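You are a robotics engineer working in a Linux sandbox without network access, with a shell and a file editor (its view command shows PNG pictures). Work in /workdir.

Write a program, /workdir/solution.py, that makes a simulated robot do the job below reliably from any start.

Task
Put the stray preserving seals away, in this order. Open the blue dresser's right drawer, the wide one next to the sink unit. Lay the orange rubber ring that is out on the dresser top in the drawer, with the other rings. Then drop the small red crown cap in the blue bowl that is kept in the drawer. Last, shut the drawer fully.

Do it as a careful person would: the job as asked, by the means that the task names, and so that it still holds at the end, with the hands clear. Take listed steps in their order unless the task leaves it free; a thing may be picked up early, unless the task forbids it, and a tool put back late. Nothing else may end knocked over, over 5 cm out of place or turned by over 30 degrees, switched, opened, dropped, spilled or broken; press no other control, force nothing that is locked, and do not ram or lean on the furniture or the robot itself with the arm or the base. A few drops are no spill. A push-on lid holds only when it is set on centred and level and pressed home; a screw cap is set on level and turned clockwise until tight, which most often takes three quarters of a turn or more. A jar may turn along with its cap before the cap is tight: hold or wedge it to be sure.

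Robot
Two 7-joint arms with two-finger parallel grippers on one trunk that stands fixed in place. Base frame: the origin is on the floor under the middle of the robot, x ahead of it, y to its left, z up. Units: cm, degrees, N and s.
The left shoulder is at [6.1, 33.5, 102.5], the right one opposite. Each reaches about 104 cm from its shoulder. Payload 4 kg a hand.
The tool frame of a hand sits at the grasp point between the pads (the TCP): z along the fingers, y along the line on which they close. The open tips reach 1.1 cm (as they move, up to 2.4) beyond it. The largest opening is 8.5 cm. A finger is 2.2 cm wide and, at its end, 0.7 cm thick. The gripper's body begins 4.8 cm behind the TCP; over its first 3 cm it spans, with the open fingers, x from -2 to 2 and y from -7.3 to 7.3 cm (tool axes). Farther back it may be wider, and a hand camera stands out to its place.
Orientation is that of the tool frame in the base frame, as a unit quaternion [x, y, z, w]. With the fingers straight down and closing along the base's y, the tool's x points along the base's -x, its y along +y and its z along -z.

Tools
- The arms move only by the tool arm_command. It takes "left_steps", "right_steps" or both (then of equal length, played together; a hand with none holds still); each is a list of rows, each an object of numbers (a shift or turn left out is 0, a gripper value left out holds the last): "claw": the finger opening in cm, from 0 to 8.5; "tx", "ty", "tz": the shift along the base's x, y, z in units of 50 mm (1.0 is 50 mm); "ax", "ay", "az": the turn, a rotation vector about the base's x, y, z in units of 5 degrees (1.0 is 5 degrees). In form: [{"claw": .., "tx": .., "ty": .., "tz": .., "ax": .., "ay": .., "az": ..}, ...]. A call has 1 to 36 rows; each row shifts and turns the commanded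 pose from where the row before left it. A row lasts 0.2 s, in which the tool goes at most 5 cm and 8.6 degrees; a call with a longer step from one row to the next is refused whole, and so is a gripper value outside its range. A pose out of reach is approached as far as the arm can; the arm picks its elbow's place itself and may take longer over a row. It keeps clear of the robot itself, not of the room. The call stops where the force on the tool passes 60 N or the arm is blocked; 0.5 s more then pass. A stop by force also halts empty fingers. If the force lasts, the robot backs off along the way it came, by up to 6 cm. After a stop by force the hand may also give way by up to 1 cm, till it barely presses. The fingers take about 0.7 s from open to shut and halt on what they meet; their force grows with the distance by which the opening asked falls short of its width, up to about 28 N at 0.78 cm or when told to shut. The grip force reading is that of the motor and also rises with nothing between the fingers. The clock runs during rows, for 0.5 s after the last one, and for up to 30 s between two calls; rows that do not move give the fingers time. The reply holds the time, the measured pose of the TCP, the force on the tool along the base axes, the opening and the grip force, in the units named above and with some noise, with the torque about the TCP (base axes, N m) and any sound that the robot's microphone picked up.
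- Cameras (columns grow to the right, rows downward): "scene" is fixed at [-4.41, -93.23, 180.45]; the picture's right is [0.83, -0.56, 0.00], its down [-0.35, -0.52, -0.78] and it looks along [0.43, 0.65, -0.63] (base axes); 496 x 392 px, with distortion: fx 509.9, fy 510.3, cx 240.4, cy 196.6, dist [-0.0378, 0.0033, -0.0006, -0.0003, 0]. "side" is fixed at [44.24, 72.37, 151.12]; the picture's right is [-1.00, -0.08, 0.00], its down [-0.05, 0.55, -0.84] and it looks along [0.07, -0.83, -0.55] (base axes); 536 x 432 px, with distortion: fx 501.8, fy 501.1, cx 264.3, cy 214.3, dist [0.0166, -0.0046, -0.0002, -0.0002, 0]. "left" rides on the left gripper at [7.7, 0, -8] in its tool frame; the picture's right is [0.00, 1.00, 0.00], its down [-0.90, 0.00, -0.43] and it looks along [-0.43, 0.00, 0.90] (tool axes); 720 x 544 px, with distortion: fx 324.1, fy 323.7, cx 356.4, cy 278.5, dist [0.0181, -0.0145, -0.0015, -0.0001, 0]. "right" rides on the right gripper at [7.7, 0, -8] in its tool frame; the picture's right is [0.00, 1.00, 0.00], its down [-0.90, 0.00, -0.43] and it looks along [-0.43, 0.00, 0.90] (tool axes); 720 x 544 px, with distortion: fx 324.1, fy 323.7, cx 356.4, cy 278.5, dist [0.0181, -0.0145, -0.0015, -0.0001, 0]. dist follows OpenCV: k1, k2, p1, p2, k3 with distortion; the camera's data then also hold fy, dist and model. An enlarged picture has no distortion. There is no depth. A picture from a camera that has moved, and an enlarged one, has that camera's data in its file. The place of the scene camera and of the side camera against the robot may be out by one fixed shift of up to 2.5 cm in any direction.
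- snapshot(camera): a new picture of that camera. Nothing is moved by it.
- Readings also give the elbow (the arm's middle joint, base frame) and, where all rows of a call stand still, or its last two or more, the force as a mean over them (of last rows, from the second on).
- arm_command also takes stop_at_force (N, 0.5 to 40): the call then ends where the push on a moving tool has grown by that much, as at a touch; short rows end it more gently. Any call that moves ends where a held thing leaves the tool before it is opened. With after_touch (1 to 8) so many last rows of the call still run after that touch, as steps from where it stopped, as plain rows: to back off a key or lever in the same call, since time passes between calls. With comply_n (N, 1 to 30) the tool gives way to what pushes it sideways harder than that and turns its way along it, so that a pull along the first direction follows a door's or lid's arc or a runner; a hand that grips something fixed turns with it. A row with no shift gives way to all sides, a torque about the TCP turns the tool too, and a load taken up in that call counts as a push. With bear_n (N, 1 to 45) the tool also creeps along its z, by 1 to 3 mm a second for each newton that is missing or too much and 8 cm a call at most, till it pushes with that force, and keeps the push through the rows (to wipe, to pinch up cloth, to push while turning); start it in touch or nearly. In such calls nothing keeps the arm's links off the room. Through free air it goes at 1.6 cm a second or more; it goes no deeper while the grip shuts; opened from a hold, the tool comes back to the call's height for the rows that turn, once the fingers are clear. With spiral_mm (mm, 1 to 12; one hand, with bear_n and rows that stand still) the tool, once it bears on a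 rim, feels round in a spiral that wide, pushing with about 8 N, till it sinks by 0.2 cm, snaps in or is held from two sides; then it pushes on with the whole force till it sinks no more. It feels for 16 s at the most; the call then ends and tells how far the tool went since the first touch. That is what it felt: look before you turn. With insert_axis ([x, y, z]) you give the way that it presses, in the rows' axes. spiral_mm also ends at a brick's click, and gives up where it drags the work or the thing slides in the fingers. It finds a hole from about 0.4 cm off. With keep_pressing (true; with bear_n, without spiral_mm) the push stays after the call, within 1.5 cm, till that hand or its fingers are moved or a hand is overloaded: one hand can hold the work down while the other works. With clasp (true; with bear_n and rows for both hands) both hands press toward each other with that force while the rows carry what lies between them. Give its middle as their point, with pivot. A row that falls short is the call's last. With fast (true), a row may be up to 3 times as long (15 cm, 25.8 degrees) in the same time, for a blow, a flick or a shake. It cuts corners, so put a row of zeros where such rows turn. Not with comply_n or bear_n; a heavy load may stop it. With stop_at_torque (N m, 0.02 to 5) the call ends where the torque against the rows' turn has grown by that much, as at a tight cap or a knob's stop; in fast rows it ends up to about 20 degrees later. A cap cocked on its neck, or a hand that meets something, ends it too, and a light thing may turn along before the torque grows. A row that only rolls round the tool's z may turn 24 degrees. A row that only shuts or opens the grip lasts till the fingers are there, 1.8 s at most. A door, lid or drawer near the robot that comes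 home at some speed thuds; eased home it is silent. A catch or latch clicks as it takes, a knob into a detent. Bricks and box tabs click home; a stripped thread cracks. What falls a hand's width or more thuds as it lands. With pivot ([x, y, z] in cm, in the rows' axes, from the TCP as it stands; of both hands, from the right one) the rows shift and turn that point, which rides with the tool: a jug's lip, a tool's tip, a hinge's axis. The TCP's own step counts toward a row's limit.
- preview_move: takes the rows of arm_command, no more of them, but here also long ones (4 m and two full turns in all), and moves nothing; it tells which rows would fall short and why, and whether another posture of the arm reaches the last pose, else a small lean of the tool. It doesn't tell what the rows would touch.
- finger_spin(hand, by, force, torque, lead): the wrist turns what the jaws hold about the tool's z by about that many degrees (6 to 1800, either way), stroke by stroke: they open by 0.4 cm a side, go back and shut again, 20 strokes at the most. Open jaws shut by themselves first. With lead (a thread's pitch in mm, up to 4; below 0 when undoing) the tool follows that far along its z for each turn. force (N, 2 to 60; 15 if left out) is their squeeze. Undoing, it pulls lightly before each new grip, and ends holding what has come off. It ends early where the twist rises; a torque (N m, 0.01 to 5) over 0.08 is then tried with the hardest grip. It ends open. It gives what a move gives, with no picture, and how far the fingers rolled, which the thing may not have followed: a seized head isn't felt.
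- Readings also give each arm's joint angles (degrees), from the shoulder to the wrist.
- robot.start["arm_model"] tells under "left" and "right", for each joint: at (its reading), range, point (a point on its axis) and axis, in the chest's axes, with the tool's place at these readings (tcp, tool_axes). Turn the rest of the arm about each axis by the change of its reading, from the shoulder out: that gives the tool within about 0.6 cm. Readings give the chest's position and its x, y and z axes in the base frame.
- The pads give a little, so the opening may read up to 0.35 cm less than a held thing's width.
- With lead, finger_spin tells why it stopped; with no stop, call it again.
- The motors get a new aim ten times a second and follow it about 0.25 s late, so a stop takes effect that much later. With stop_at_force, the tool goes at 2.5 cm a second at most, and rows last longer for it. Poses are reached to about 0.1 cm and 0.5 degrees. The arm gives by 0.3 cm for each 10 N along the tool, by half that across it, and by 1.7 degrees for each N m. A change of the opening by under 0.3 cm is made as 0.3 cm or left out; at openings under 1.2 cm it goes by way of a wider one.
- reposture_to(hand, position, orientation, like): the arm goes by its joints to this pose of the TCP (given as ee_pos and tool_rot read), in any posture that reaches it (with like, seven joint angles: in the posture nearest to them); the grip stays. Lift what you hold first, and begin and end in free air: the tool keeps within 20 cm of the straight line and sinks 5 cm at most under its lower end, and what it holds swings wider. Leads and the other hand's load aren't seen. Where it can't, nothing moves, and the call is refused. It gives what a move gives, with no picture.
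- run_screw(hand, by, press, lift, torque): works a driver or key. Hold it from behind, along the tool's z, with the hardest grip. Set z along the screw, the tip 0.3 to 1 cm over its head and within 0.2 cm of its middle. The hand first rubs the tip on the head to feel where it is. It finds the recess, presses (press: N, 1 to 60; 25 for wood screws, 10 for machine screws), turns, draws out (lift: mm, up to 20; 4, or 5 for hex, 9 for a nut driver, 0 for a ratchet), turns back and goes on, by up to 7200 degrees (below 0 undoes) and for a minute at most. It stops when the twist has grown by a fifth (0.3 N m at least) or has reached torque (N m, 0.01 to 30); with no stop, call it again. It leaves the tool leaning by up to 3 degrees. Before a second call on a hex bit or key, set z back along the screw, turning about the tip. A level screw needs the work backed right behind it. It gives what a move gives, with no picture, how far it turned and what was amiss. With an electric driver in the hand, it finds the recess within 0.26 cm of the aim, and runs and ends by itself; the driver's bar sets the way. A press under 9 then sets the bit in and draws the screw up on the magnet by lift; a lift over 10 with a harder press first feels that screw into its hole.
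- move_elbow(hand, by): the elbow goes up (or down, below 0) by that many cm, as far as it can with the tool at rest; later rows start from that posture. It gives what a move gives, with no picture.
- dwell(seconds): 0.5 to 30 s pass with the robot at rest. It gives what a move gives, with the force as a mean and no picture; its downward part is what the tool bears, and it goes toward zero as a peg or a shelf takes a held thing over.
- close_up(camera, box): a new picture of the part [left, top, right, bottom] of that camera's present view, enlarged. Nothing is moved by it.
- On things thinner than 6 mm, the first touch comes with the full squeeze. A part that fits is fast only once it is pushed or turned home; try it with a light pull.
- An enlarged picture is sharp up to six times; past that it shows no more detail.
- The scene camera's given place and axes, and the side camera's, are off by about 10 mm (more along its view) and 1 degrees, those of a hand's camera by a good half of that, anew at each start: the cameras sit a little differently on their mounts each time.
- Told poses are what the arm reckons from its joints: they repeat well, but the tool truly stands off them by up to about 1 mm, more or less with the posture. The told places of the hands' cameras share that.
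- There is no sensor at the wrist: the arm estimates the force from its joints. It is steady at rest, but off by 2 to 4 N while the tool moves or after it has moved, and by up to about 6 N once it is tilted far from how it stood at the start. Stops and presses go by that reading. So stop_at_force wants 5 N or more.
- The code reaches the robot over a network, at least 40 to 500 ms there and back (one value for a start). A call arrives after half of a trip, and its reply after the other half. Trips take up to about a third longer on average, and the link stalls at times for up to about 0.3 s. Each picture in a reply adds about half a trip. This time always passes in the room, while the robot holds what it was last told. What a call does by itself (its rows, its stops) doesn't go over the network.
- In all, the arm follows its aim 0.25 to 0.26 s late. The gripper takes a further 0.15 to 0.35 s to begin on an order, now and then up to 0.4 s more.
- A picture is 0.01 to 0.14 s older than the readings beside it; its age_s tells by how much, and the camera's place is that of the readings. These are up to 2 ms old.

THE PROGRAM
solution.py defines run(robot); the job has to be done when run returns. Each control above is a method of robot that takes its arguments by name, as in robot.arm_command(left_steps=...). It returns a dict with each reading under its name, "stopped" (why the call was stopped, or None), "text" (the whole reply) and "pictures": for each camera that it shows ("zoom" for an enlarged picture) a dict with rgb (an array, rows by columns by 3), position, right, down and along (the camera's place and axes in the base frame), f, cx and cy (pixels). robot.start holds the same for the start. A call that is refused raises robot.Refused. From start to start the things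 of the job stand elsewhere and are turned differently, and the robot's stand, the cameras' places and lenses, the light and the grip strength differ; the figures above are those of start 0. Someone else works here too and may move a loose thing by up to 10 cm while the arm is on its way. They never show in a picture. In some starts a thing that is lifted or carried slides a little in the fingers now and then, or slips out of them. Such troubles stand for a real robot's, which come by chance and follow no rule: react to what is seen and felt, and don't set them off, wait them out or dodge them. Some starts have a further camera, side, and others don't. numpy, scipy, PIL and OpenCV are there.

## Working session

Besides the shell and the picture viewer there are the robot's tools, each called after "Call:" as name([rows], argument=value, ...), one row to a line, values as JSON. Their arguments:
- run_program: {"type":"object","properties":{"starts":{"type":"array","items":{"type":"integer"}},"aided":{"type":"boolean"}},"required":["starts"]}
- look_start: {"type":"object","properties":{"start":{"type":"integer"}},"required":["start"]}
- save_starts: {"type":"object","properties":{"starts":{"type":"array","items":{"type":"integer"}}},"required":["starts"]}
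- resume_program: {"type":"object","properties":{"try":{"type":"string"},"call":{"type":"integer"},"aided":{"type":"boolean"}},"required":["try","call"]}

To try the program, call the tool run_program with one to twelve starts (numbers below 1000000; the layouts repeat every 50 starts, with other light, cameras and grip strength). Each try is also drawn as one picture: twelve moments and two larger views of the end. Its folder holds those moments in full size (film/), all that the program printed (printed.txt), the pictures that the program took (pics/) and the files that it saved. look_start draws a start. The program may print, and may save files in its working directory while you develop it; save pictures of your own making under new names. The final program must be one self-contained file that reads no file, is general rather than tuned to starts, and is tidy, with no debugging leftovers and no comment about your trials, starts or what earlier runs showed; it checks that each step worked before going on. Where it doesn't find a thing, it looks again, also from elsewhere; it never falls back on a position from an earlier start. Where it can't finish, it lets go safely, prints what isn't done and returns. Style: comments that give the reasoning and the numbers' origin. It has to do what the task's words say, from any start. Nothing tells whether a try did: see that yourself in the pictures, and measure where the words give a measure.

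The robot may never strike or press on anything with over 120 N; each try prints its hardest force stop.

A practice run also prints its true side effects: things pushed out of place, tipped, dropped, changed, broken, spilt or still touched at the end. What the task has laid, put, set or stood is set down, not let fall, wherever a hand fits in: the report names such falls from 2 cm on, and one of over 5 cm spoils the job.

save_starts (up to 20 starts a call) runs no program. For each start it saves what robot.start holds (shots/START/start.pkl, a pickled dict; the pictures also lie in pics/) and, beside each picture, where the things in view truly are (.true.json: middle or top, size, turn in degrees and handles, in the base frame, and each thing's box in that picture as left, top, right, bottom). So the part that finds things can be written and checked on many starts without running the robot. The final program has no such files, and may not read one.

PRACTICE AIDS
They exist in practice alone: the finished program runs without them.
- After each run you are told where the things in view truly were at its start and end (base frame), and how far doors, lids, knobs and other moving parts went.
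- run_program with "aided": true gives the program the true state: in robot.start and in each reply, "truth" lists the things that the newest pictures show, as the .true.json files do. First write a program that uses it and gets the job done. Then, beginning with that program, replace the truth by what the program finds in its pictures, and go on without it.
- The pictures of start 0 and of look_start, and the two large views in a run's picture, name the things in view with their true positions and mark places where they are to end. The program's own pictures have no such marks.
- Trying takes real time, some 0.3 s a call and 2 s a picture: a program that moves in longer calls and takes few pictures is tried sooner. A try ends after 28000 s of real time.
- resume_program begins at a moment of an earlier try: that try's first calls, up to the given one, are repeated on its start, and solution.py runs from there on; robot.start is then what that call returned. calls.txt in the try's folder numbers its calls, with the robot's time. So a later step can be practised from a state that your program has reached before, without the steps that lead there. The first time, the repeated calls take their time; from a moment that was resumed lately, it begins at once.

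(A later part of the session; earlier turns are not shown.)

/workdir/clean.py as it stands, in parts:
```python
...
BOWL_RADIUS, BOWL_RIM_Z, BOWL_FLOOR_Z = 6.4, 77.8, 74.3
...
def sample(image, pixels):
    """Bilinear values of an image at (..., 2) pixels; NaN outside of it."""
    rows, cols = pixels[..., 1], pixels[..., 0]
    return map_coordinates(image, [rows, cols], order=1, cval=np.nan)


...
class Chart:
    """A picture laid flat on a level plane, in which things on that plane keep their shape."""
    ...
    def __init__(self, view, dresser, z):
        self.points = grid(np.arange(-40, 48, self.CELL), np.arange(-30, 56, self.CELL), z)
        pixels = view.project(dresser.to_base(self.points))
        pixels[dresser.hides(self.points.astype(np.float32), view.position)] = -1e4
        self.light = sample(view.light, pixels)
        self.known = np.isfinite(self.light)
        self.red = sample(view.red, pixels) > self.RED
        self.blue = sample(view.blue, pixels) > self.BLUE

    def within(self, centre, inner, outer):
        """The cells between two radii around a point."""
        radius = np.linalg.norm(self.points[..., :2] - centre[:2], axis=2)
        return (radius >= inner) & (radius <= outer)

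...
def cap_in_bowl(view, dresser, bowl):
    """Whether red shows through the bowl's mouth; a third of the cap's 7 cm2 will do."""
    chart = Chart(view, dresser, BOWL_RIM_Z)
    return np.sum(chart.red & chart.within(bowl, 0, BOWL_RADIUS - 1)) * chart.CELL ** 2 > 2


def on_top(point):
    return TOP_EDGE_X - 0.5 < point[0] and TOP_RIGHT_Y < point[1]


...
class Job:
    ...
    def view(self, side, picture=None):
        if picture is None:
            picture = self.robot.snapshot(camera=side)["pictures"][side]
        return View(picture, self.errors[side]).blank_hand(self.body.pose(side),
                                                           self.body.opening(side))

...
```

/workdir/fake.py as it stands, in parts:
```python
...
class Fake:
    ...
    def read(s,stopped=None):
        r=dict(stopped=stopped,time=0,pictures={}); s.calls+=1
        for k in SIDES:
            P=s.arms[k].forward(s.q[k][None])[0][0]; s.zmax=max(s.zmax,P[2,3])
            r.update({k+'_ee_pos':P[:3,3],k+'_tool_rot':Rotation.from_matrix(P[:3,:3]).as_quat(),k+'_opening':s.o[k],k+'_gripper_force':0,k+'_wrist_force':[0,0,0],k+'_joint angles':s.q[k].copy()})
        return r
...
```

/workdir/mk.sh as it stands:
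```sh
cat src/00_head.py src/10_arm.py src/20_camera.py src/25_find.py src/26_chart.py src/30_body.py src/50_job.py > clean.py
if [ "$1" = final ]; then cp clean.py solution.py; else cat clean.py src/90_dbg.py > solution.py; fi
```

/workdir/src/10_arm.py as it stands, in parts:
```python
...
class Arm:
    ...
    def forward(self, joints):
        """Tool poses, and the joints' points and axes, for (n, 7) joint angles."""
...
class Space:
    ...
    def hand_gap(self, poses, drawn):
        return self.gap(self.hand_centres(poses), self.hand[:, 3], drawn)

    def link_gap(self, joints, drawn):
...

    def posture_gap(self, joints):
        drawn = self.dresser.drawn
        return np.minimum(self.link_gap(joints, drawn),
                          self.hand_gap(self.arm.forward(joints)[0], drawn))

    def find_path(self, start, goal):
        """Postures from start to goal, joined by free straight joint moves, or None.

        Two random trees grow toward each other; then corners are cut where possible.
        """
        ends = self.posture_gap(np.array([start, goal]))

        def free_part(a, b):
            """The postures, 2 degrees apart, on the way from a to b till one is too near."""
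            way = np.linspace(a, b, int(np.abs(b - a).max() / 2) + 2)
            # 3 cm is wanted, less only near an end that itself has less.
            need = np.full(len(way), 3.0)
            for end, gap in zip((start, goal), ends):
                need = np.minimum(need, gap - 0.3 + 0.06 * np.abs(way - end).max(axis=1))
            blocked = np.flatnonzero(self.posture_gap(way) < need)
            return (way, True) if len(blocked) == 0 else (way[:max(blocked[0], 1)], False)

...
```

```bash
cd /workdir; cat src/30_body* src/90_dbg*
```

```text
# ----------------------------------------------------------------------------
# Moving the robot
# ----------------------------------------------------------------------------

class Body:
    """The robot's controls, with planning and with a check on each move."""

    def __init__(self, robot):
        self.robot = robot
        self.reading = robot.start
        self.arms = {side: Arm(side, robot.start) for side in SIDES}
        self.dresser = None
        self.parking = {}     # for each arm, where it is to stand while the other one works
        self.variety = 0.0    # chance added to the costs, so as not to repeat a way that failed
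        self.chance = np.random.default_rng(0)

    def joints(self, side):
        return np.array(self.reading[f"{side}_joint angles"])

    def opening(self, side):
        return self.reading[f"{side}_opening"]

    def pose(self, side):
        axes = Rotation.from_quat(self.reading[f"{side}_tool_rot"]).as_matrix()
        return make_pose(axes, self.reading[f"{side}_ee_pos"])

    def tips(self, side):
        """The middle between the finger tips, in dresser coordinates."""
        tip = [0, 0, tip_length(self.opening(side))]
        return self.dresser.to_local(transform(self.pose(side), tip))

    # -- straight moves ------------------------------------------------------

    def send(self, side, rows, **options):
        """Play rows, 36 to a call; returns why the robot stopped, or None."""
        for k in range(0, len(rows), 36):
            self.reading = self.robot.arm_command(**{f"{side}_steps": rows[k:k + 36]}, **options)
            if self.reading["stopped"]:
                return self.reading["stopped"]
        return None

    def rows_to(self, side, goal, speed):
        shift, spin = pose_steps(self.pose(side), goal)
        # A row lasts 0.2 s, and counts in units of 5 cm and 5 degrees.
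        count = int(max(np.linalg.norm(shift) / (0.2 * speed), np.linalg.norm(spin) / 5)) + 1
        row = np.r_[shift, spin] / 5 / count
        return [dict(zip(("tx", "ty", "tz", "ax", "ay", "az"), row.tolist()))] * count

    def go(self, side, goal, speed=12.0):
        """Move in a straight line. The arm may fall short silently, so that is checked."""
        for _ in range(2):
            stopped = self.send(side, self.rows_to(side, goal, speed))
            shift, spin = pose_steps(self.pose(side), goal)
            if np.linalg.norm(shift) < 0.5 and np.linalg.norm(spin) < 2.5:
                return
            if stopped:
                break
        raise Trouble(f"the {side} hand fell {np.linalg.norm(shift):.1f} cm short ({stopped})")

    def shift(self, side, shift, speed=6.0):
        self.go(side, shifted(self.pose(side), shift), speed)

    def feel(self, side, shift, force=6.0, speed=1.0):
        """Shift slowly till something is touched; returns whether it was.

        A stop comes 0.25 s late, so 1 cm/s keeps the push near 15 N at 0.3 cm per 10 N.
        """
        rows = self.rows_to(side, shifted(self.pose(side), shift), speed)
        return self.send(side, rows, stop_at_force=force) is not None

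    def grip(self, side, opening):
        """Set the fingers, and return the opening that they come to."""
        if abs(self.opening(side) - opening) > 0.15:
            self.send(side, [{"claw": float(opening)}])
        return self.opening(side)

    def withdraw(self, side):
        """Take a hand out of a tight place, by the straight move that has the most room."""
        pose = self.pose(side)
        space = self.space(side, self.opening(side), self.joints(OTHER[side]))
        if space.hand_gap(pose[None], self.dresser.drawn)[0] > 2:
            return

        def room(shift):
            poses = np.array([shifted(pose, share * shift) for share in np.linspace(0.1, 1, 10)])
            return np.minimum(space.hand_gap(poses, self.dresser.drawn), 3).sum()

        back, out = -pose[:3, 2], -self.dresser.inward
        shifts = 7 * unit(np.array([back, UP, out, back + UP, back + out, UP + out]))
        self.shift(side, max(shifts, key=room))

    # -- planned moves -------------------------------------------------------

    def space(self, side, opening, other_posture, with_tips=True):
        others = self.arms[OTHER[side]].all_balls(other_posture)
        return Space(self.arms[side], self.dresser, others, hand_balls(opening, with_tips))

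    def choose_parking(self, side):
        """A posture near the present one, with the hand beside the shoulder and high up."""
        ways, sign = [], 1 if side == "left" else -1
        for ahead, out, spin in itertools.product((2, 10, 18, 26), (50, 56, 62, 68),
                                                  range(0, 360, 60)):
            pose = make_pose(turn([0, 0, spin]) @ FINGERS_DOWN, [ahead, sign * out, 114])
            ways.append(Way(side, [pose, pose], cost=(abs(out - 62) + abs(ahead - 18)) / 12))
        space = Space(self.arms[side], self.dresser, [], hand_balls(FULL_OPENING, True))
        rated = rate_ways(space, ways, self.joints(side))
        return min(rated, key=cost_of)[2] if rated else self.joints(side)

    def rank(self, ways, opening):
        """Rate ways, cheapest first, till those left cannot beat the best one."""
        ways = [way._replace(cost=way.cost + self.variety * self.chance.random()) for way in ways]
        ways.sort(key=lambda way: way.cost)
        self.parking = {side: self.choose_parking(side) for side in SIDES}
        rated = []
        for k in range(0, len(ways), 120):
            if rated and cost_of(rated[0]) < ways[k].cost + 1.0:
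                break
            for side in SIDES:
                # The finger tips are meant to touch things, so they are left out here.
                space = self.space(side, opening, self.parking[OTHER[side]], with_tips=False)
                own = [way for way in ways[k:k + 120] if way.side == side]
                rated += rate_ways(space, own, self.joints(side)) if own else []
            rated.sort(key=cost_of)
        return rated

    def begin(self, rated, opening, what):
        """Park the idle arm and bring the other to the first pose of a way; returns that way.

        Up to eight unlike postures are tried, and a detour counts against a posture.
        """
        tried, found = [], []
        for cost, way, posture in rated:
            side, idle = way.side, OTHER[way.side]
            if len(tried) == 8 or any(cost_of(entry) < cost + 0.3 for entry in found):
                break
            if any(s == side and np.abs(posture - other).max() < 25 for s, other in tried):
                continue
            tried.append((side, posture))
            aside = self.space(idle, self.opening(idle), self.joints(side)).find_path(
                self.joints(idle), self.parking[idle])
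            path = aside and self.space(side, opening, self.parking[idle]).find_path(
                self.joints(side), posture)
            if path:
                found.append((cost + (detour(aside) + detour(path)) / 60, way, aside, path))
        if not found:
            raise Trouble(f"no clear way to {what}")
        _, way, aside, path = min(found, key=cost_of)
        self.travel(OTHER[way.side], aside)
        self.grip(way.side, opening)
        self.travel(way.side, path)
        self.go(way.side, way.poses[0])
        return way

    def travel(self, side, path):
        """Go through postures. Hops of 40 degrees at most keep the arm on the planned line."""
        for start, goal in zip(path, path[1:]):
            hops = int(np.abs(goal - start).max() / 40) + 1
            for posture in np.linspace(start, goal, hops + 1)[1:]:
                self.hop(side, posture)

    def hop(self, side, posture, splits=2):
        if np.abs(posture - self.joints(side)).max() < 1:
            return
        pose = self.arms[side].forward(posture[None])[0][0]
        try:
            self.reading = self.robot.reposture_to(
                hand=side, position=pose[:3, 3].tolist(), like=posture.tolist(),
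                orientation=Rotation.from_matrix(pose[:3, :3]).as_quat().tolist())
        except self.robot.Refused as refusal:
            if splits == 0:
                raise Trouble(f"the {side} arm refused a posture ({refusal})") from refusal
            self.hop(side, (self.joints(side) + posture) / 2, splits - 1)
            self.hop(side, posture, splits - 1)
        if self.reading["stopped"]:
            raise Trouble(f"the {side} arm was stopped ({self.reading['stopped']})")




import builtins, pickle, functools, time
def print(*a, **k):
    with open('log.txt', 'a') as f: builtins.print(*a, **k, file=f)
    if isinstance(a[0], str) and a[0].startswith(('Trouble', 'Done', 'Not done', 'The ', 'REFUSED')): builtins.print(*a, **k)
R = lambda x, n=2: None if x is None else np.round(x, n).tolist()
def dbg(body, side, extra):
    r = body.reading
    t = body.tips(side) if body.dresser else 0
    F = np.array(r[side + '_wrist_force']) @ body.dresser.frame[:3, :3] if body.dresser else 0
    sound = [v for k, v in r.items() if 'sound' in k or 'heard' in k]
    gap = ''
    if body.dresser:
        sp = body.space(side, body.opening(side), body.joints(OTHER[side]), False); q = body.joints(side)[None]
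        g = sp.link_gap(q, body.dresser.drawn)[0]
        gap = 'links %.1f' % g
        if g < 1: print('NEAR links %.1f' % g, r['time'])
    print(f"  t{r['time']:.0f} {side[0]} tip", R(t), 'F', R(F, 1), 'o', r[side + '_opening'], r[side + '_gripper_force'],
          'q', np.round(body.joints(side)).astype(int).tolist(), gap, extra or '', (r['stopped'] or '')[:160], sound or '')
def after(owner, name, hook):
    old = owner[name] if isinstance(owner, dict) else getattr(owner, name)
    def new(*a, **k):
        out = old(*a, **k); hook(out, *a, **k); return out
    if isinstance(owner, dict): owner[name] = new
    else: setattr(owner, name, new)
after(Body, 'send', lambda out, b, side, rows, **o: dbg(b, side, o))
def _hop(out, b, side, posture, splits=2):
    e = np.abs(posture - b.joints(side)).max()
    dbg(b, side, 'hop err %.1f' % e)
    if splits < 2: print('REFUSED hop', R(posture, 0))
    if e > 8: print('HOPERR', R(e), R(posture, 0), R(b.joints(side), 0))
after(Body, 'hop', _hop)
PATHS = []
after(Body, 'travel', lambda out, b, side, path: PATHS.append('%s%d:%.0f+%.0f' % (side[0], len(path), np.linalg.norm(path[-1] - path[0]), detour(path))))
def style(b, pose):
    z = pose[:3, 2] @ b.dresser.frame[:3, :3]
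    return int(round(np.degrees(np.arccos(-z[2])))), int(round(np.degrees(np.arctan2(z[1], z[0] + 1e-6))))
def _begin(way, b, rated, opening, what):
    print('PLAN', what, way.side, R(next(c for c, w, q in rated if w is way)), 'best', R(rated[0][0]), style(b, way.poses[0]), style(b, way.poses[-1]),
          R(b.dresser.to_local(way.poses[-1][:3, 3]), 0), np.round(b.joints(way.side)).astype(int).tolist(), ' '.join(PATHS)); PATHS.clear()
after(Body, 'begin', _begin)
DUMPS = [0]
def _view(self, side, picture=None):
    if picture is None: picture = self.robot.snapshot(camera=side)["pictures"][side]
    DUMPS[0] += 1; d = self.dresser
    print('VIEW', DUMPS[0], side)
    pickle.dump(dict(side=side, picture=picture, pose=self.body.pose(side), opening=self.body.opening(side), error=self.errors[side],
                     place=d and d.place.copy(), drawn=d and d.drawn), open('view%02d.pkl' % DUMPS[0], 'wb'))
    return _old_view(self, side, picture)
_old_view = Job.view; Job.view = _view
after(Job, 'find_dresser', lambda o, j, a: print('DRESSER', R(j.dresser.place), {k: R(e) for k, e in j.errors.items()}))
after(Job, 'pull_rail', lambda o, j: print('RAIL', R(j.dresser.place)))
after(Job, 'survey_drawer', lambda o, j, v: print('SURVEY', R(j.dresser.drawn), len(j.kept_rings), 'bowl', R(j.bowl), [R(s[:2], 1) for s, _ in j.spots]))
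after(Job, 'search', lambda o, j, t: print('FOUND', t.name, R(o[0]), 'view', DUMPS[0]))
after(Job, 'aim', lambda o, j, *a: print('AIM', R(o), 'view', DUMPS[0]))
after(Job, 'push_front', lambda o, j, u: print('PUSHED', R(j.dresser.drawn)))
after(Body, 'feel', lambda o, b, side, *a, **k: print('FEEL', o, R(b.tips(side))))
after(Body, 'grip', lambda o, b, side, w: w == 0 and o > 0.1 and print('GRIP', o))
after(globals(), 'find_drawn', lambda o, *a: print('DRAWN', R(o), 'view', DUMPS[0]))
after(globals(), 'find_bowl', lambda o, *a: print('BOWL', R(o), 'view', DUMPS[0]))
after(globals(), 'cap_in_bowl', lambda o, *a: print('INBOWL', o, 'view', DUMPS[0]))
```

```bash
cd /workdir; sed -n 1,290p src/50_job.py
```

```text
# ----------------------------------------------------------------------------
# The job
# ----------------------------------------------------------------------------

RAIL_OPENING = 3.2    # 1 cm of play on either side of the rail
FIRST_PULL = 8.5      # makes a gap in which the shut fingers have 2 cm on either side
HOVER = 5.0           # a thing is aimed at from this far back along the fingers
CARRY = 3.0           # height at which it is then carried over what lies below
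HEADINGS = (0, -15, 15, -30, 30, -45, 45)
ALL_LEANS = (0, 10, 20, 30, 40, 50, 57)   # from 60 on, the hand would lie on the top
TRIES = 8             # of each step


def widest_opening(dresser):
    """How far to open: to 1.2 cm from the end stop, or 0.6 cm from the robot's own plate."""
    rail = np.linspace([-RAIL_DEPTH, -FRONT_HALF, RAIL_Z], [-RAIL_DEPTH, FRONT_HALF, RAIL_Z], 110)
    plate = np.array(PLATE)
    for drawn in np.arange(0, TRAVEL - 1.2, 0.1):
        ahead = dresser.to_base(rail - [drawn, 0, 0])
        if box_distance(ahead, plate[::2], plate[1::2]).min() < 0.65:
            break
    return float(drawn)


def on_rail(opening):
    """Whether the jaws have shut on the rail; tilted by 15 degrees they stand 0.6 cm wider."""
    return RAIL_THICK - 0.5 < opening < RAIL_THICK + 1.1


def corner_ahead(axes, direction, opening):
    """How far the foremost finger corner stands ahead of the middle between the tips."""
    return (FINGER_HALF * abs(axes[:, 0] @ direction)
            + (opening / 2 + FINGER_THICK) * abs(axes[:, 1] @ direction))


def at_height(pose, z):
    """The pose raised or lowered till the shut finger tips are at height z."""
    return shifted(pose, (z - transform(pose, [0, 0, tip_length(0)])[2]) * UP)


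class Job:
    """The steps of the task. Each raises Trouble if it fails, and can then be tried again."""

    def __init__(self, robot):
        self.robot = robot
        self.body = Body(robot)
        self.errors = {side: mount_error(robot.start["pictures"][side], self.body.pose(side),
                                         self.body.opening(side)) for side in SIDES}
        self.dresser = None
        self.first_chart = None   # the drawer's floor before anything was put in,
        self.kept_rings = []      # the rings that lay there,
        self.spots = []           # and the free places beside them
        self.bowl = None
        self.ring_set_down = False
        self.cap_let_go = False
        self.held = None          # (hand, thing, the poses passed since it was picked up)

    # -- looking -------------------------------------------------------------

    def view(self, side, picture=None):
        if picture is None:
            picture = self.robot.snapshot(camera=side)["pictures"][side]
        return View(picture, self.errors[side]).blank_hand(self.body.pose(side),
                                                           self.body.opening(side))

    def look(self, target, lean, heading, distance, what):
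        """Aim a hand camera at a local point, with the hand held about as asked."""
        ways, tilt = [], np.radians(CAMERA_TILT)
        for side, more, aside, farther in itertools.product(SIDES, (0, -8, 8), HEADINGS, (0, -5, 5)):
            axes = self.dresser.hand_axes(lean + more, heading + aside)
            back = CAMERA_AT + (distance + farther) * np.array([-np.sin(tilt), 0, np.cos(tilt)])
            pose = make_pose(axes, self.dresser.to_base(target) - axes @ back)
            cost = abs(more) / 12 + abs(aside) / 15 + abs(farther) / 8
            ways.append(Way(side, [pose, pose], cost=cost))
        way = self.body.begin(self.body.rank(ways, FULL_OPENING), FULL_OPENING, f"look at {what}")
        return self.view(way.side)

    def look_at_top(self, place=0):
        """Look from the middle (place 0), from the left (1) or from the right (2)."""
        y, heading = ((5, 0), (25, -15), (-10, 25))[place % 3]
        # Aimed at the front edge, the whole top lies in the picture's upper half,
        # which the fingers do not hide.
        view = self.look([-3, y, TOP_UNDER_Z], 60, heading, 40, "the dresser top")
        self.dresser.bottle = find_bottle(view, self.dresser) or self.dresser.bottle
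        return view

    def look_in_drawer(self, place=0):
        y = (0, 12, -12)[place % 3]
        # For the same reason this is aimed just behind the drawer's front.
        return self.look([3 - self.dresser.drawn, y, FRONT_TOP_Z], 28, 0, 32, "the drawer")

    def find_dresser(self, attempt):
        """Use the start's pictures; else draw the hands back, tilt the cameras up, and look again."""
        body, pictures = self.body, self.robot.start["pictures"]
        if attempt > 0:
            pictures = {}
            for side in SIDES:
                _, y, z = body.pose(side)[:3, 3]
                axes = turn([0, 0, (0, 25, -25)[attempt % 3] * (attempt > 2)]) @ turn([0, -20 * (attempt > 1), 0])
                body.go(side, make_pose(axes @ FINGERS_DOWN, [30, y, z]))
        dresser = find_dresser([self.view(side, pictures.get(side)) for side in SIDES])
        if dresser is None:
            raise Trouble("the dresser was not seen")
        self.dresser = body.dresser = dresser

    def search(self, thing):
        """Look for a thing on the top and, as it may have slipped, in the drawer.

        Returns its centre and the other things around it, as points; or None twice.
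        """
        dresser = self.dresser
        for place in range(3):
            view = self.look_at_top(place)
            found = [centre for centre in find(thing, view, dresser, TOP_Z) if on_top(centre)]
            if not found:
                view = self.look_in_drawer(place)
                found = self.strays_in_drawer(thing, view)
            if found:
                chart = Chart(view, dresser, found[0][2] + HALF_HEIGHT)
                # 0.8 cm more takes in the thing's own shadow.
                own = thing.width / 2 + 0.8
                others = chart.things() & ~chart.within(found[0], thing.radius - own, thing.radius + own)
                if found[0][2] < TOP_Z and self.bowl is not None:
                    others |= chart.within(self.bowl, 0, BOWL_RADIUS + 1)
                return found[0], chart.points[others][:, :2]
        return None, None

    def strays_in_drawer(self, thing, view):
        found = [centre for centre in find(thing, view, self.dresser, FLOOR_Z)
                 if in_drawer(centre, self.dresser)]
        if thing is CAP:
            if cap_in_bowl(view, self.dresser, self.bowl):
                return [self.bowl]
            return found

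        def new(centre):
            """How much of this ring lies where there was bare floor at first."""
            wall = self.first_chart.within(centre, RING_RADIUS - 0.2, RING_RADIUS + 0.2)
            return np.mean((self.first_chart.known & ~self.first_chart.red)[wall])

        def apart(centre):
            return min((gap_between(centre, ring) for ring in self.kept_rings), default=99)

        return sorted((centre for centre in found if new(centre) > 0.4 and apart(centre) > 1.5),
                      key=apart, reverse=True)

    # -- the drawer ----------------------------------------------------------

    def open_drawer(self, attempt):
        dresser, wide = self.dresser, widest_opening(self.dresser)
        if dresser.drawn < FIRST_PULL - 1:
            self.pull_rail()
        if dresser.drawn < wide - 2:
            self.pull_front(wide)
        view = self.look_in_drawer(attempt)
        drawn = find_drawn(view, dresser)
        if drawn is None:
            raise Trouble("the open drawer's front was not seen")
        # The hand's own travel is the finer measure, where the picture bears it out.
        if abs(drawn - dresser.drawn) > 1:
            dresser.drawn = drawn
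        if drawn < wide - 2:
            raise Trouble(f"the drawer came out only {drawn:.0f} cm")
        self.survey_drawer(view)

    def survey_drawer(self, view):
        """Note what the drawer holds, and where there is room for one more ring."""
        dresser = self.dresser
        self.first_chart = Chart(view, dresser, FLOOR_Z + HALF_HEIGHT)
        self.kept_rings = [c for c in find(RING, view, dresser, FLOOR_Z) if in_drawer(c, dresser)]
        self.bowl = find_bowl(view, dresser)
        self.spots = free_spots(self.first_chart, self.first_chart.things(), dresser, self.kept_rings)
        if not self.spots:
            raise Trouble("no free place was seen in the drawer")

    def pull_rail(self):
        """Pinch the rail from above and below, and draw the drawer out a hand's width.

        The rail has no gap behind it, so the fingers have to lie level. A level hand
        would soon back into the robot's plate, which is why this pull is short.
        """
        body, dresser = self.body, self.dresser
        ways, inward = [], dresser.inward
        for side, y, lean, heading, roll in itertools.product(
                SIDES, range(-21, 22, 7), (90, 82, 75), HEADINGS + (-54, 54), (-90, 90)):
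            axes = dresser.hand_axes(lean, heading, roll)
            corner = corner_ahead(axes, inward, RAIL_OPENING)
            tip = [-corner - 0.3, y, RAIL_Z + 0.7 * axes[2, 2]]
            held = dresser.tip_pose(tip, axes, RAIL_OPENING)
            clear = shifted(held, -(FIRST_PULL + RAIL_DEPTH + 0.5) * inward)
            cost = abs(heading) / 40 + abs(y) / 25 + (90 - lean) / 7
            ways.append(Way(side, [clear, held, shifted(held, -FIRST_PULL * inward), clear],
                            [dresser.drawn, 0, FIRST_PULL, FIRST_PULL], cost, corner))
        way = body.begin(body.rank(ways, RAIL_OPENING), RAIL_OPENING, "the drawer's rail")
        side = way.side
        body.go(side, shifted(way.poses[1], -1.2 * inward), speed=6)
        dresser.drawn = 0.0  # had it been ajar, the fingers have pushed it to
        touched = body.feel(side, 3 * inward)
        off = body.tips(side)[0] + way.note
        if not touched or abs(off) > 1:
            raise Trouble("the drawer's front was not felt where it was seen")
        dresser.move_to(*(dresser.place + off * inward))  # the touch is finer than the picture
        body.shift(side, -0.35 * inward)
        holds = on_rail(body.grip(side, 0))
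        if holds:
            dresser.drawn = FIRST_PULL
            body.shift(side, -FIRST_PULL * inward, speed=5)
            holds = on_rail(body.opening(side))
        body.grip(side, RAIL_OPENING)
        body.go(side, way.poses[3])
        if not holds:
            dresser.drawn = min(dresser.drawn, FIRST_PULL - 2)  # it stopped somewhere on the way
            raise Trouble("the fingers did not keep hold of the drawer's rail")

    def pull_front(self, wide):
        """Hook the shut fingers behind the drawer's front, from above, and draw it wide."""
        body, dresser = self.body, self.dresser
        ways, inward, start = [], dresser.inward, dresser.drawn
        depth, play = 1.6, 1.4  # that deep, the tips stay above the box wall and the bowl
        for side, y, lean, heading, roll in itertools.product(
                SIDES, range(-16, 17, 8), (10, 20, 30), (0, -20, 20, -45, 45), (0, 180)):
            axes = dresser.hand_axes(lean, heading, roll)
            # A leaning finger meets the front's upper edge with its flank.
            behind = FRONT_THICK + (corner_ahead(axes, inward, 0) + depth * axes[:, 2] @ inward) / -axes[2, 2]
            hooked = dresser.tip_pose([behind + play - start, y, FRONT_TOP_Z - depth], axes, 0)
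            out = shifted(hooked, (start - wide - play) * inward)
            poses = [shifted(hooked, -6 * axes[:, 2]), hooked, out,
                     shifted(out, play * inward - 6 * axes[:, 2])]
            ways.append(Way(side, poses, [start, start, wide, wide],
                            abs(y) / 20 + abs(lean - 20) / 30 + abs(heading) / 150))
        way = body.begin(body.rank(ways, 0), 0, "the drawer's front")
        side = way.side
        if body.feel(side, way.poses[1][:3, 3] - way.poses[0][:3, 3], force=10, speed=2):
            body.go(side, way.poses[0])
            dresser.drawn = min(find_drawn(self.view(side), dresser) or 0, start + 1)
            raise Trouble("the fingers did not get behind the drawer's front")
        try:
            body.go(side, way.poses[2], speed=5)
        finally:
            dresser.drawn = wide - max(0, (body.pose(side) - way.poses[2])[:3, 3] @ inward)
        body.shift(side, play * inward)
        body.go(side, way.poses[3])

    def shut_drawer(self, attempt):
        # One posture seldom serves for the whole way, so the push is made in two.
        if self.dresser.drawn > 18:
            self.push_front(14)
        self.push_front(0)
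        if find_drawn(self.look_at_top(), self.dresser):
            raise Trouble("the drawer still stands out")

    def push_front(self, until):
        """Push the drawer in with the shut finger tips, till it is `until` cm out."""
        body, dresser = self.body, self.dresser
        ways, inward, start = [], dresser.inward, dresser.drawn
        for side, y, lean, heading, roll in itertools.product(
                SIDES, range(-18, 19, 9), (20, 35, 50, 65), (0, -30, 30, -60, 60), (0, 180)):
            axes = dresser.hand_axes(lean, heading, roll)
            corner = corner_ahead(axes, inward, 0)
            touching = dresser.tip_pose([-start - corner, y, FRONT_TOP_Z - 3], axes, 0)
            home = shifted(touching, (start - until) * inward)
            poses = [shifted(touching, 5 * UP - 2.5 * inward), shifted(touching, -2.5 * inward),
                     touching, home, shifted(home, -5 * inward)]
            ways.append(Way(side, poses, [start, start, start, until, until],
                            abs(y) / 20 + abs(lean - 50) / 30 + abs(heading) / 60, corner))
        way = body.begin(body.rank(ways, 0), 0, "push the drawer")
        side = way.side
        body.go(side, way.poses[1], speed=6)
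        try:
            body.go(side, shifted(way.poses[3], -1.2 * (until == 0) * inward), speed=5)
            # It runs with 4 N, so 12 N more is its stop. At this pace it comes home silently.
            stopped = until == 0 and body.feel(side, 2.4 * inward, force=12, speed=0.4)
        finally:
            dresser.drawn = float(np.clip(-body.tips(side)[0] - way.note, 0, start))
        body.go(side, way.poses[4])
        if until == 0 and (not stopped or dresser.drawn > 0.3):
            raise Trouble(f"the drawer stopped {dresser.drawn:.1f} cm short of shut")

    # -- picking up and carrying ---------------------------------------------

    def pinch_pose(self, thing, centre, wall, lean, heading):
        """The pose that holds a thing on a surface; a ring by its left (1) or right (-1) wall.

        The lowest finger corners then stand on the surface. A leaning pad meets a flat
        thing only with a triangle at that corner, whose middle is put on the thing.
        """
        sin, cos = np.sin(np.radians(lean)), np.cos(np.radians(lean))
        middle = (min(HALF_HEIGHT * cos / max(sin, 1e-3), 2 * FINGER_HALF * cos)
                  - HALF_HEIGHT * sin / cos) / 2
        tip = centre + turn([0, 0, heading]) @ [FINGER_HALF * cos - middle, wall * thing.radius,
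```

```bash
cd /workdir; sed -n 290,600p src/50_job.py
```

```text
        tip = centre + turn([0, 0, heading]) @ [FINGER_HALF * cos - middle, wall * thing.radius,
                                                FINGER_HALF * sin]
        return self.dresser.tip_pose(tip, self.dresser.hand_axes(lean, heading), thing.width)

    def grasps(self, thing, centre, others, leans):
        """[(cost, pose, (wall, lean, heading))], dearer where a finger would meet something."""
        tree, grasps = cKDTree(np.vstack([others, [99, 99]])), []
        fingers = [(x, s * (y + FINGER_THICK) / 2, tip_length(thing.width))
                   for x in (-0.8, 0, 0.8) for s in (-1, 1) for y in (thing.width + 1, thing.opening)]
        for style in itertools.product((-1, 1) if thing.radius else (0,), leans,
                                       HEADINGS + (-60, 60, -80, 80)):
            pose = self.pinch_pose(thing, centre, *style)
            feet = self.dresser.to_local(transform(pose, fingers))
            room = tree.query(feet[:, :2])[0].min()
            cost = style[1] / 28 + abs(style[2]) / 45 + 8 * shortfall(room, 1.0)
            if centre[2] == TOP_Z and feet[:, 0].max() < TOP_EDGE_X + 1:
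                cost += 3  # no surface to feel there
            grasps.append((cost, pose, style))
        return grasps

    def carry_poses(self, grasp, centre, goal):
        """Hover, grasp, hover, and on to a pose over the goal.

        From the top, the thing first comes in line with the goal and only then passes
        the front edge, so that it is never over the room's floor.
        """
        hover = shifted(grasp, -HOVER * grasp[:3, 2])
        height = CARRY + (TOP_Z if centre[2] == TOP_Z else BOWL_RIM_Z)
        over = at_height(goal, height)
        inside = min(centre[0], 5) - self.dresser.to_local(over[:3, 3])[0]
        inside = max(inside, 0) * (centre[2] == TOP_Z)
        in_line = at_height(make_pose(grasp[:3, :3], over[:3, 3] + inside * self.dresser.inward), height)
        return [hover, grasp, hover, in_line, over]

    def aim(self, thing, side, centre, tolerance):
        """A thing's centre as the hand's camera sees it now."""
        found = [c for c in find(thing, self.view(side), self.dresser, centre[2])
                 if gap_between(c, centre) < tolerance]
        if not found:
            raise Trouble(f"{thing.name} no longer lies where it was seen")
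        return min(found, key=lambda c: gap_between(c, centre))

    def pick_up(self, thing, centre, rated):
        """Take a thing by the best of the rated ways, and carry it over its goal."""
        body = self.body
        way = body.begin(rated, thing.opening, thing.name)
        side, grasp = way.side, way.poses[1]
        near = self.aim(thing, side, centre, 1.5)
        grasp = shifted(grasp, self.dresser.frame[:3, :3] @ (near - centre))
        # The tips come forward as they shut, so they feel the surface from farther on.
        longer = (tip_length(thing.width) - tip_length(thing.opening)) * grasp[:3, 2]
        body.go(side, shifted(grasp, longer + 1.0 * UP), speed=6)
        self.aim(thing, side, near, 0.7)
        touched = body.feel(side, -1.7 * UP)
        high = (body.pose(side)[:3, 3] - grasp[:3, 3] - longer)[2]
        if high > 0.35:
            raise Trouble(f"a finger came down on something beside {thing.name}")
        body.go(side, shifted(grasp, (high * touched + 0.05) * UP))
        width = body.grip(side, 0)
        self.held = side, thing, [body.pose(side)]
        # The pads give, so the opening may read 0.35 cm less than the thing's width.
        if abs(width - thing.width) > 0.45:
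            raise Trouble(f"the fingers shut to {width:.1f} cm, not on {thing.name}")
        self.carry(shifted(body.pose(side), 1.5 * UP), 5)
        self.carry(way.poses[2], 6)
        for pose in way.poses[3:5]:
            self.carry(pose, 10)
        return way

    def holds(self):
        return self.body.opening(self.held[0]) > 0.15

    def carry(self, pose, speed):
        side, thing, passed = self.held
        try:
            self.body.go(side, pose, speed)
        except Trouble:
            if self.holds():
                raise
        if not self.holds():
            raise Trouble(f"{thing.name} slipped out of the fingers")
        passed.append(pose)

    def let_go(self):
        """Open just enough to be free of the thing, without touching what lies beside it."""
        side, thing, _ = self.held
        self.body.grip(side, thing.width + 1.4)
        self.held = None

    def make_safe(self):
        """After trouble: take a held thing back to where it lay, and get the hands clear."""
        if self.held:
            side, _, passed = self.held
            for pose in passed[::-1]:
                if self.holds():
                    self.body.go(side, pose, speed=6)
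            self.let_go()
        if self.dresser:
            for side in SIDES:
                if on_rail(self.body.opening(side)):
                    self.body.grip(side, RAIL_OPENING)
                self.body.withdraw(side)

    # -- the ring and the cap ------------------------------------------------

    def ring_ways(self, centre, others, spots, leans):
        """Ways to move the ring to one of the spots. It keeps its lean, and so stays level."""
        ways = []
        for cost, grasp, (wall, lean, heading) in self.grasps(RING, centre, others, leans):
            for (spot, price), swing in itertools.product(spots, (0, -30, 30)):
                laid = self.pinch_pose(RING, spot, wall, lean, heading + swing)
                away = shifted(laid, 12 * UP if spot[2] < TOP_Z else -HOVER * laid[:3, 2])
                poses = self.carry_poses(grasp, centre, laid) + [laid, away]
                ways += [Way(side, poses, None, cost + price + abs(swing) / 60, spot) for side in SIDES]
        return self.body.rank(ways, RING.opening)

    def move_ring(self, centre, rated):
        body = self.body
        way = self.pick_up(RING, centre, rated)
        side, spot, (over, laid, away) = way.side, way.note, way.poses[4:]
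        # It may have slid in the fingers, so its place in them is measured.
        lifted = spot + (over - laid)[2, 3] * UP
        for held in find(RING, self.view(side), self.dresser, lifted[2]):
            if gap_between(held, lifted) < 1.5:
                laid = shifted(laid, self.dresser.frame[:3, :3] @ (lifted - held))
        self.carry(shifted(laid, 1.5 * UP), 8)
        touched = body.feel(side, -2.2 * UP)
        if not self.holds():
            raise Trouble("the ring slipped out of the fingers")
        if body.pose(side)[2, 3] > laid[2, 3] + 1:
            raise Trouble("the ring met something before it was down")
        body.shift(side, 0.1 * UP)
        self.let_go()
        self.ring_set_down = spot[2] == FLOOR_Z
        body.shift(side, 2 * UP)
        body.go(side, away)
        return self.aim(RING, side, spot, 2.5)

    def lay_ring(self, attempt):
        centre, others = self.search(RING)
        if centre is None:
            raise Trouble("the ring was not seen")
        if centre[2] == FLOOR_Z and self.ring_set_down:
            return
        rated = self.ring_ways(centre, others, self.spots, (0, 10, 20))
        if centre[2] == TOP_Z and (not rated or rated[0][0] > 7):
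            # Far back under the upper cupboard the hand has to lean more than the drawer
            # has room for. The ring is then brought to the front and taken anew.
            stages = [(np.array([5.0, y, TOP_Z]), abs(y - centre[1]) / 20) for y in range(-15, 31, 5)
                      if np.linalg.norm(others - [5, y], axis=1).min(initial=99) > RING_RADIUS + 1.5]
            stages = sorted(stages, key=lambda stage: stage[1])[:4]
            leaning = self.ring_ways(centre, others, stages, (20, 30, 40, 50, 57))
            if leaning and centre[0] > 8:
                centre = self.move_ring(centre, leaning)
                rated = self.ring_ways(centre, others, self.spots, (0, 10, 20, 30))
        if centre[2] == FLOOR_Z and not rated:
            print("The ring slipped into the drawer, out of reach; it is left where it lies.")
            return
        self.move_ring(centre, rated)

    def drop_pose(self, lean, heading, depth):
        """The pose with the finger tips `depth` cm inside the bowl's near rim, and low.

        The cap stands out up to 2.2 cm under the fingers' axis. That axis passes 2.5 cm
        over the rim, which curves in beside the fingers by a fifth of the depth.
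        """
        sin, cos = np.sin(np.radians(lean)), np.cos(np.radians(lean))
        tip = self.bowl + turn([0, 0, heading]) @ [depth - BOWL_RADIUS, 0, 0]
        tip[2] = max(BOWL_RIM_Z + (2.5 - 0.8 * depth * cos) / sin, BOWL_FLOOR_Z + 0.5 + 2.2 * sin)
        return self.dresser.tip_pose(tip, self.dresser.hand_axes(lean, heading), CAP.width)

    def cap_ways(self, centre, others):
        """Ways to take the cap to the bowl.

        The bowl stands at or under the top's edge, so the hand reaches in aslant; if need
        be only over the bowl's near slope, from which the cap slides in.
        """
        dresser, drops, ways = self.dresser, [], []
        space = Space(None, dresser, [], hand_balls(CAP.opening, False))
        for heading in HEADINGS + (-60, 60):
            options = []
            for lean, depth in itertools.product((30, 45, 58, 65, 71), (BOWL_RADIUS, 4.5, 3, 2)):
                low = self.drop_pose(lean, heading, depth)
                gap = space.hand_gap(low[None], dresser.drawn)[0]
                if gap > 0.3 and (lean > 30 or depth > 3):
                    options.append(((BOWL_RADIUS - depth) / 1.5 + (lean - 30) / 25, gap, low))
            options.sort(key=lambda entry: entry[0] + 5 * shortfall(entry[1], 2))
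            drops += [(price, heading, low) for price, _, low in options[:4]]
        for cost, grasp, (_, _, heading) in self.grasps(CAP, centre, others, ALL_LEANS):
            for price, end_heading, low in drops:
                if abs(end_heading - heading) <= 45:
                    outside = shifted(low, -9 * low[:3, 2])
                    poses = self.carry_poses(grasp, centre, shifted(outside, -2 * dresser.inward))
                    total = cost + price + abs(end_heading - heading) / 60
                    ways += [Way(side, poses + [outside, low], None, total) for side in SIDES]
        return self.body.rank(ways, CAP.opening)

    def drop_cap(self, attempt):
        body, dresser = self.body, self.dresser
        if self.bowl is None:
            # It may stand far in, so this look goes aslant under the top.
            target = [TOP_EDGE_X, (0, -12, 12)[attempt % 3], FRONT_TOP_Z]
            self.bowl = find_bowl(self.look(target, 65, 0, 22, "the bowl"), dresser)
            if self.bowl is None:
                raise Trouble("the blue bowl was not seen")
        centre, others = self.search(CAP)
        if centre is self.bowl:
            return
        if centre is None:
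            if not self.cap_let_go:
                raise Trouble("the cap was not seen")
            print("The cap was let go inside the bowl's rim, and is out of sight since.")
            return
        way = self.pick_up(CAP, centre, self.cap_ways(centre, others))
        side, (outside, low) = way.side, way.poses[5:]
        self.carry(outside, 10)
        bowl = find_bowl(self.view(side), dresser)
        if bowl is None or gap_between(bowl, self.bowl) > 1.2:
            self.bowl = bowl
            raise Trouble("the bowl no longer stands where it was seen")
        self.carry(low, 5)
        self.let_go()
        self.cap_let_go = True
        body.go(side, outside, speed=6)
        if not cap_in_bowl(self.view(side), dresser, self.bowl):
            raise Trouble("the cap was not seen in the bowl")

    def attempt(self, step):
        """Try a step till it works, and return whether it did."""
        for attempt in range(TRIES):
            self.body.variety = max(attempt - 1, 0)
            try:
                step(attempt)
                return True
            except (Trouble, self.robot.Refused) as trouble:
                print(f"Trouble: {trouble}.")
            try:
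                self.make_safe()
            except (Trouble, self.robot.Refused) as trouble:
                print(f"Trouble in getting clear: {trouble}.")
        return False


def run(robot):
    job = Job(robot)
    steps = [("find the dresser", job.find_dresser),
             ("open the drawer", job.open_drawer),
             ("lay the ring in the drawer", job.lay_ring),
             ("drop the cap in the bowl", job.drop_cap),
             ("shut the drawer", job.shut_drawer)]
    for k, (_, step) in enumerate(steps):
        if not job.attempt(step):
            print("Not done: " + ", ".join(name for name, _ in steps[k:]) + ".")
            return
    print("Done: the ring and the cap are put away and the drawer is shut.")
```

```bash
cd /workdir; cp -r src src_v2; python - <<'E'
import re
p='src/26_chart.py'; s=open(p).read()
s=s.replace("""        self.red = sample(view.red, pixels) > self.RED
""","""        self.redness = sample(view.red, pixels)
        self.red = self.redness > self.RED
""")
s=s.replace('''    """Whether red shows through the bowl's mouth; a third of the cap's 7 cm2 will do."""
    chart = Chart(view, dresser, BOWL_RIM_Z)
    return np.sum(chart.red & chart.within(bowl, 0, BOWL_RADIUS - 1)) * chart.CELL ** 2 > 2
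''','''    """Whether red shows through the bowl's mouth; a third of the cap's 7 cm2 will do.

    In that shade the cap is nearly black, but the blue around it is below 0 in redness.
    """
    chart = Chart(view, dresser, BOWL_RIM_Z)
    reddish = (chart.redness > 0.1) & chart.within(bowl, 0, BOWL_RADIUS - 1)
    return reddish.sum() * chart.CELL ** 2 > 2
''')
open(p,'w').write(s)
p='src/10_arm.py'; s=open(p).read()
s=s.replace('''    def posture_gap(self, joints):
        drawn = self.dresser.drawn
        return np.minimum(self.link_gap(joints, drawn),
                          self.hand_gap(self.arm.forward(joints)[0], drawn))
''','''    def posture_gaps(self, joints):
        """For (n, 7) joint angles, the (n, 2) gaps of the links and of the hand."""
        drawn = self.dresser.drawn
        return np.c_[self.link_gap(joints, drawn),
                     self.hand_gap(self.arm.forward(joints)[0], drawn)]
''')
s=s.replace("ends = self.posture_gap(np.array([start, goal]))","ends = self.posture_gaps(np.array([start, goal]))")
s=s.replace('''            need = np.full(len(way), 3.0)
            for end, gap in zip((start, goal), ends):
                need = np.minimum(need, gap - 0.3 + 0.06 * np.abs(way - end).max(axis=1))
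            blocked = np.flatnonzero(self.posture_gap(way) < need)
''','''            need = 3.0
            for end, gaps in zip((start, goal), ends):
                away = np.abs(way - end).max(axis=1, keepdims=True)
                need = np.minimum(need, gaps - 0.3 + 0.06 * away)
            blocked = np.flatnonzero((self.posture_gaps(way) < need).any(axis=1))
''')
open(p,'w').write(s)
E
grep -n posture_gap src/* *.py | grep -v -e clean.py -e solution.py; sh mk.sh; cat chk.sh; cat fake.py | head -80
```

```text
src/10_arm.py:139:    def posture_gaps(self, joints):
src/10_arm.py:150:        ends = self.posture_gaps(np.array([start, goal]))
src/10_arm.py:160:            blocked = np.flatnonzero((self.posture_gaps(way) < need).any(axis=1))
# oddities in a batch of runs
for d in runs/$1_*; do echo "== $d $(grep -oE 'links -?[0-9.]+' $d/log.txt | awk '{print $2}' | sort -n | head -1)"; grep -E "^(NEAR|HOPERR|REFUSED|Trouble|Not|The |INBOWL False)" $d/log.txt | cut -c1-150 | head -${2:-8};  grep -E "thud|click|crack" $d/log.txt | sed -E 's/ F \[.*(\[[^]]*\]) *$/ \1/' | cut -c1-160; done
"""kinematic stand-in for the robot, to test the planner on all layouts"""
import sys, pickle, time, io, contextlib, numpy as np, inspect, re
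from tab import truth
G={}; exec(open('solution.py').read(),G); globals().update({k:v for k,v in G.items() if not k.startswith('__') and k!='print'})
LOG=[]; G['print']=lambda *a: LOG.append(' '.join(map(str,a)))
BOWLX={1:(30.2,-13.6),48:(34.45,-16.1),42:(32.4,-17.6),41:(26,-13.7)}
class Fake:
    class Refused(Exception): pass
    def __init__(s,n):
        s.start=pickle.load(open(f'shots/{n}/start.pkl','rb')); s.th=truth(n); s.n=n
        s.arms={k:Arm(k,s.start) for k in SIDES}; s.q={k:np.array(s.start[k+'_joint angles']) for k in SIDES}; s.o={k:8.5 for k in SIDES}
        s.calls=0; s.width=RAIL_THICK; s.zmax=0
    def read(s,stopped=None):
        r=dict(stopped=stopped,time=0,pictures={}); s.calls+=1
        for k in SIDES:
            P=s.arms[k].forward(s.q[k][None])[0][0]; s.zmax=max(s.zmax,P[2,3])
            r.update({k+'_ee_pos':P[:3,3],k+'_tool_rot':Rotation.from_matrix(P[:3,:3]).as_quat(),k+'_opening':s.o[k],k+'_gripper_force':0,k+'_wrist_force':[0,0,0],k+'_joint angles':s.q[k].copy()})
        return r
    def reposture_to(s,hand,position,orientation,like): s.q[hand]=np.array(like); return s.read()
    def arm_command(s,stop_at_force=None,**k):
        (h,rows),=k.items(); h=h[:-6]; a=s.arms[h]; P=a.forward(s.q[h][None])[0][0]
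        names=[f.function for f in inspect.stack()]
        touch=stop_at_force and 'pull_front' not in names
        if touch: rows=rows[:int(len(rows)*(0.5 if 'pull_rail' in names else 0.6 if 'pick_up' in names else 0.68 if 'push_front' not in names else 0.5))+0]
        for r in rows:
            if 'claw' in r:
                s.o[h]=max(r['claw'], s.width if ('pull_rail' in names or 'pick_up' in names) and 'begin' not in names else 0); continue
            P=make_pose(turn([5*r[c] for c in('ax','ay','az')])@P[:3,:3],P[:3,3]+[5*r[c] for c in('tx','ty','tz')])
            s.q[h]=a.solve(s.q[h][None],P[None],2)[0][0]
        return s.read('touch' if touch else None)
G['mount_error']=lambda *a: np.zeros(6)
def fd(j,a):
    dr=j.robot.th['dresser right drawer']; ax=-np.array(dr['axis']); c=np.array(dr['centre'])-15*ax
    j.dresser=j.body.dresser=Dresser(c[0],c[1],np.degrees(np.arctan2(ax[1],ax[0])))
Job.find_dresser=fd; Job.view=lambda *a: None
G['find_drawn']=lambda v,d: d.drawn if d.drawn>6 else None
G['find_bottle']=lambda v,d: (17.5,23.5,34.5,44.5)
def sv(j,v):
    d=j.dresser.drawn; b=BOWLX.get(j.robot.n%50,(27+(j.robot.n*7)%8,-15)); j.bowl=np.array([b[0]-d,b[1],BOWL_FLOOR_Z]); G['find_bowl']=lambda *a: j.bowl
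    j.spots=[(np.array([x-d,y,FLOOR_Z]),c) for x,y,c in((11.3,15.8,.4),(8.3,13.3,.45),(12.3,17.3,.5),(8.3,-3.7,.6),(9.3,16.3,.9))]
Job.survey_drawer=sv
def se(j,t):
    j.look_at_top(); j.robot.width=t.width
    c=j.dresser.to_local(j.robot.th['rubber jar ring' if t is RING else 'red crown cap']['centre']); c[2]=TOP_Z
    return c,np.zeros((0,2))
Job.search=se; Job.aim=lambda j,t,s,c,tol: c
G['find']=lambda *a: []; G['cap_in_bowl']=lambda *a: True; G['TRIES']=2
for n in map(int,sys.argv[2:]):
    r=Fake(n); t=time.time(); LOG.clear()
    run(r)
    L=[l for l in LOG if l.startswith('PLAN')]
    if sys.argv[1]=='v': print('\n'.join(l for l in LOG if not l.startswith('  t')))
    print(n,'%.0fs'%(time.time()-t),'z%.0f'%r.zmax,' '.join(re.search(r'(left|right) ([\d.]+)',l).group(1)[0]+re.search(r'(left|right) ([\d.]+)',l).group(2)[:3]+''.join('*%s'%m for m in re.findall(r'\+(\d\d+)',l) if int(m)>30) for l in L),[l for l in LOG if l.startswith(('Tr','Not','NEAR'))],flush=True)
```

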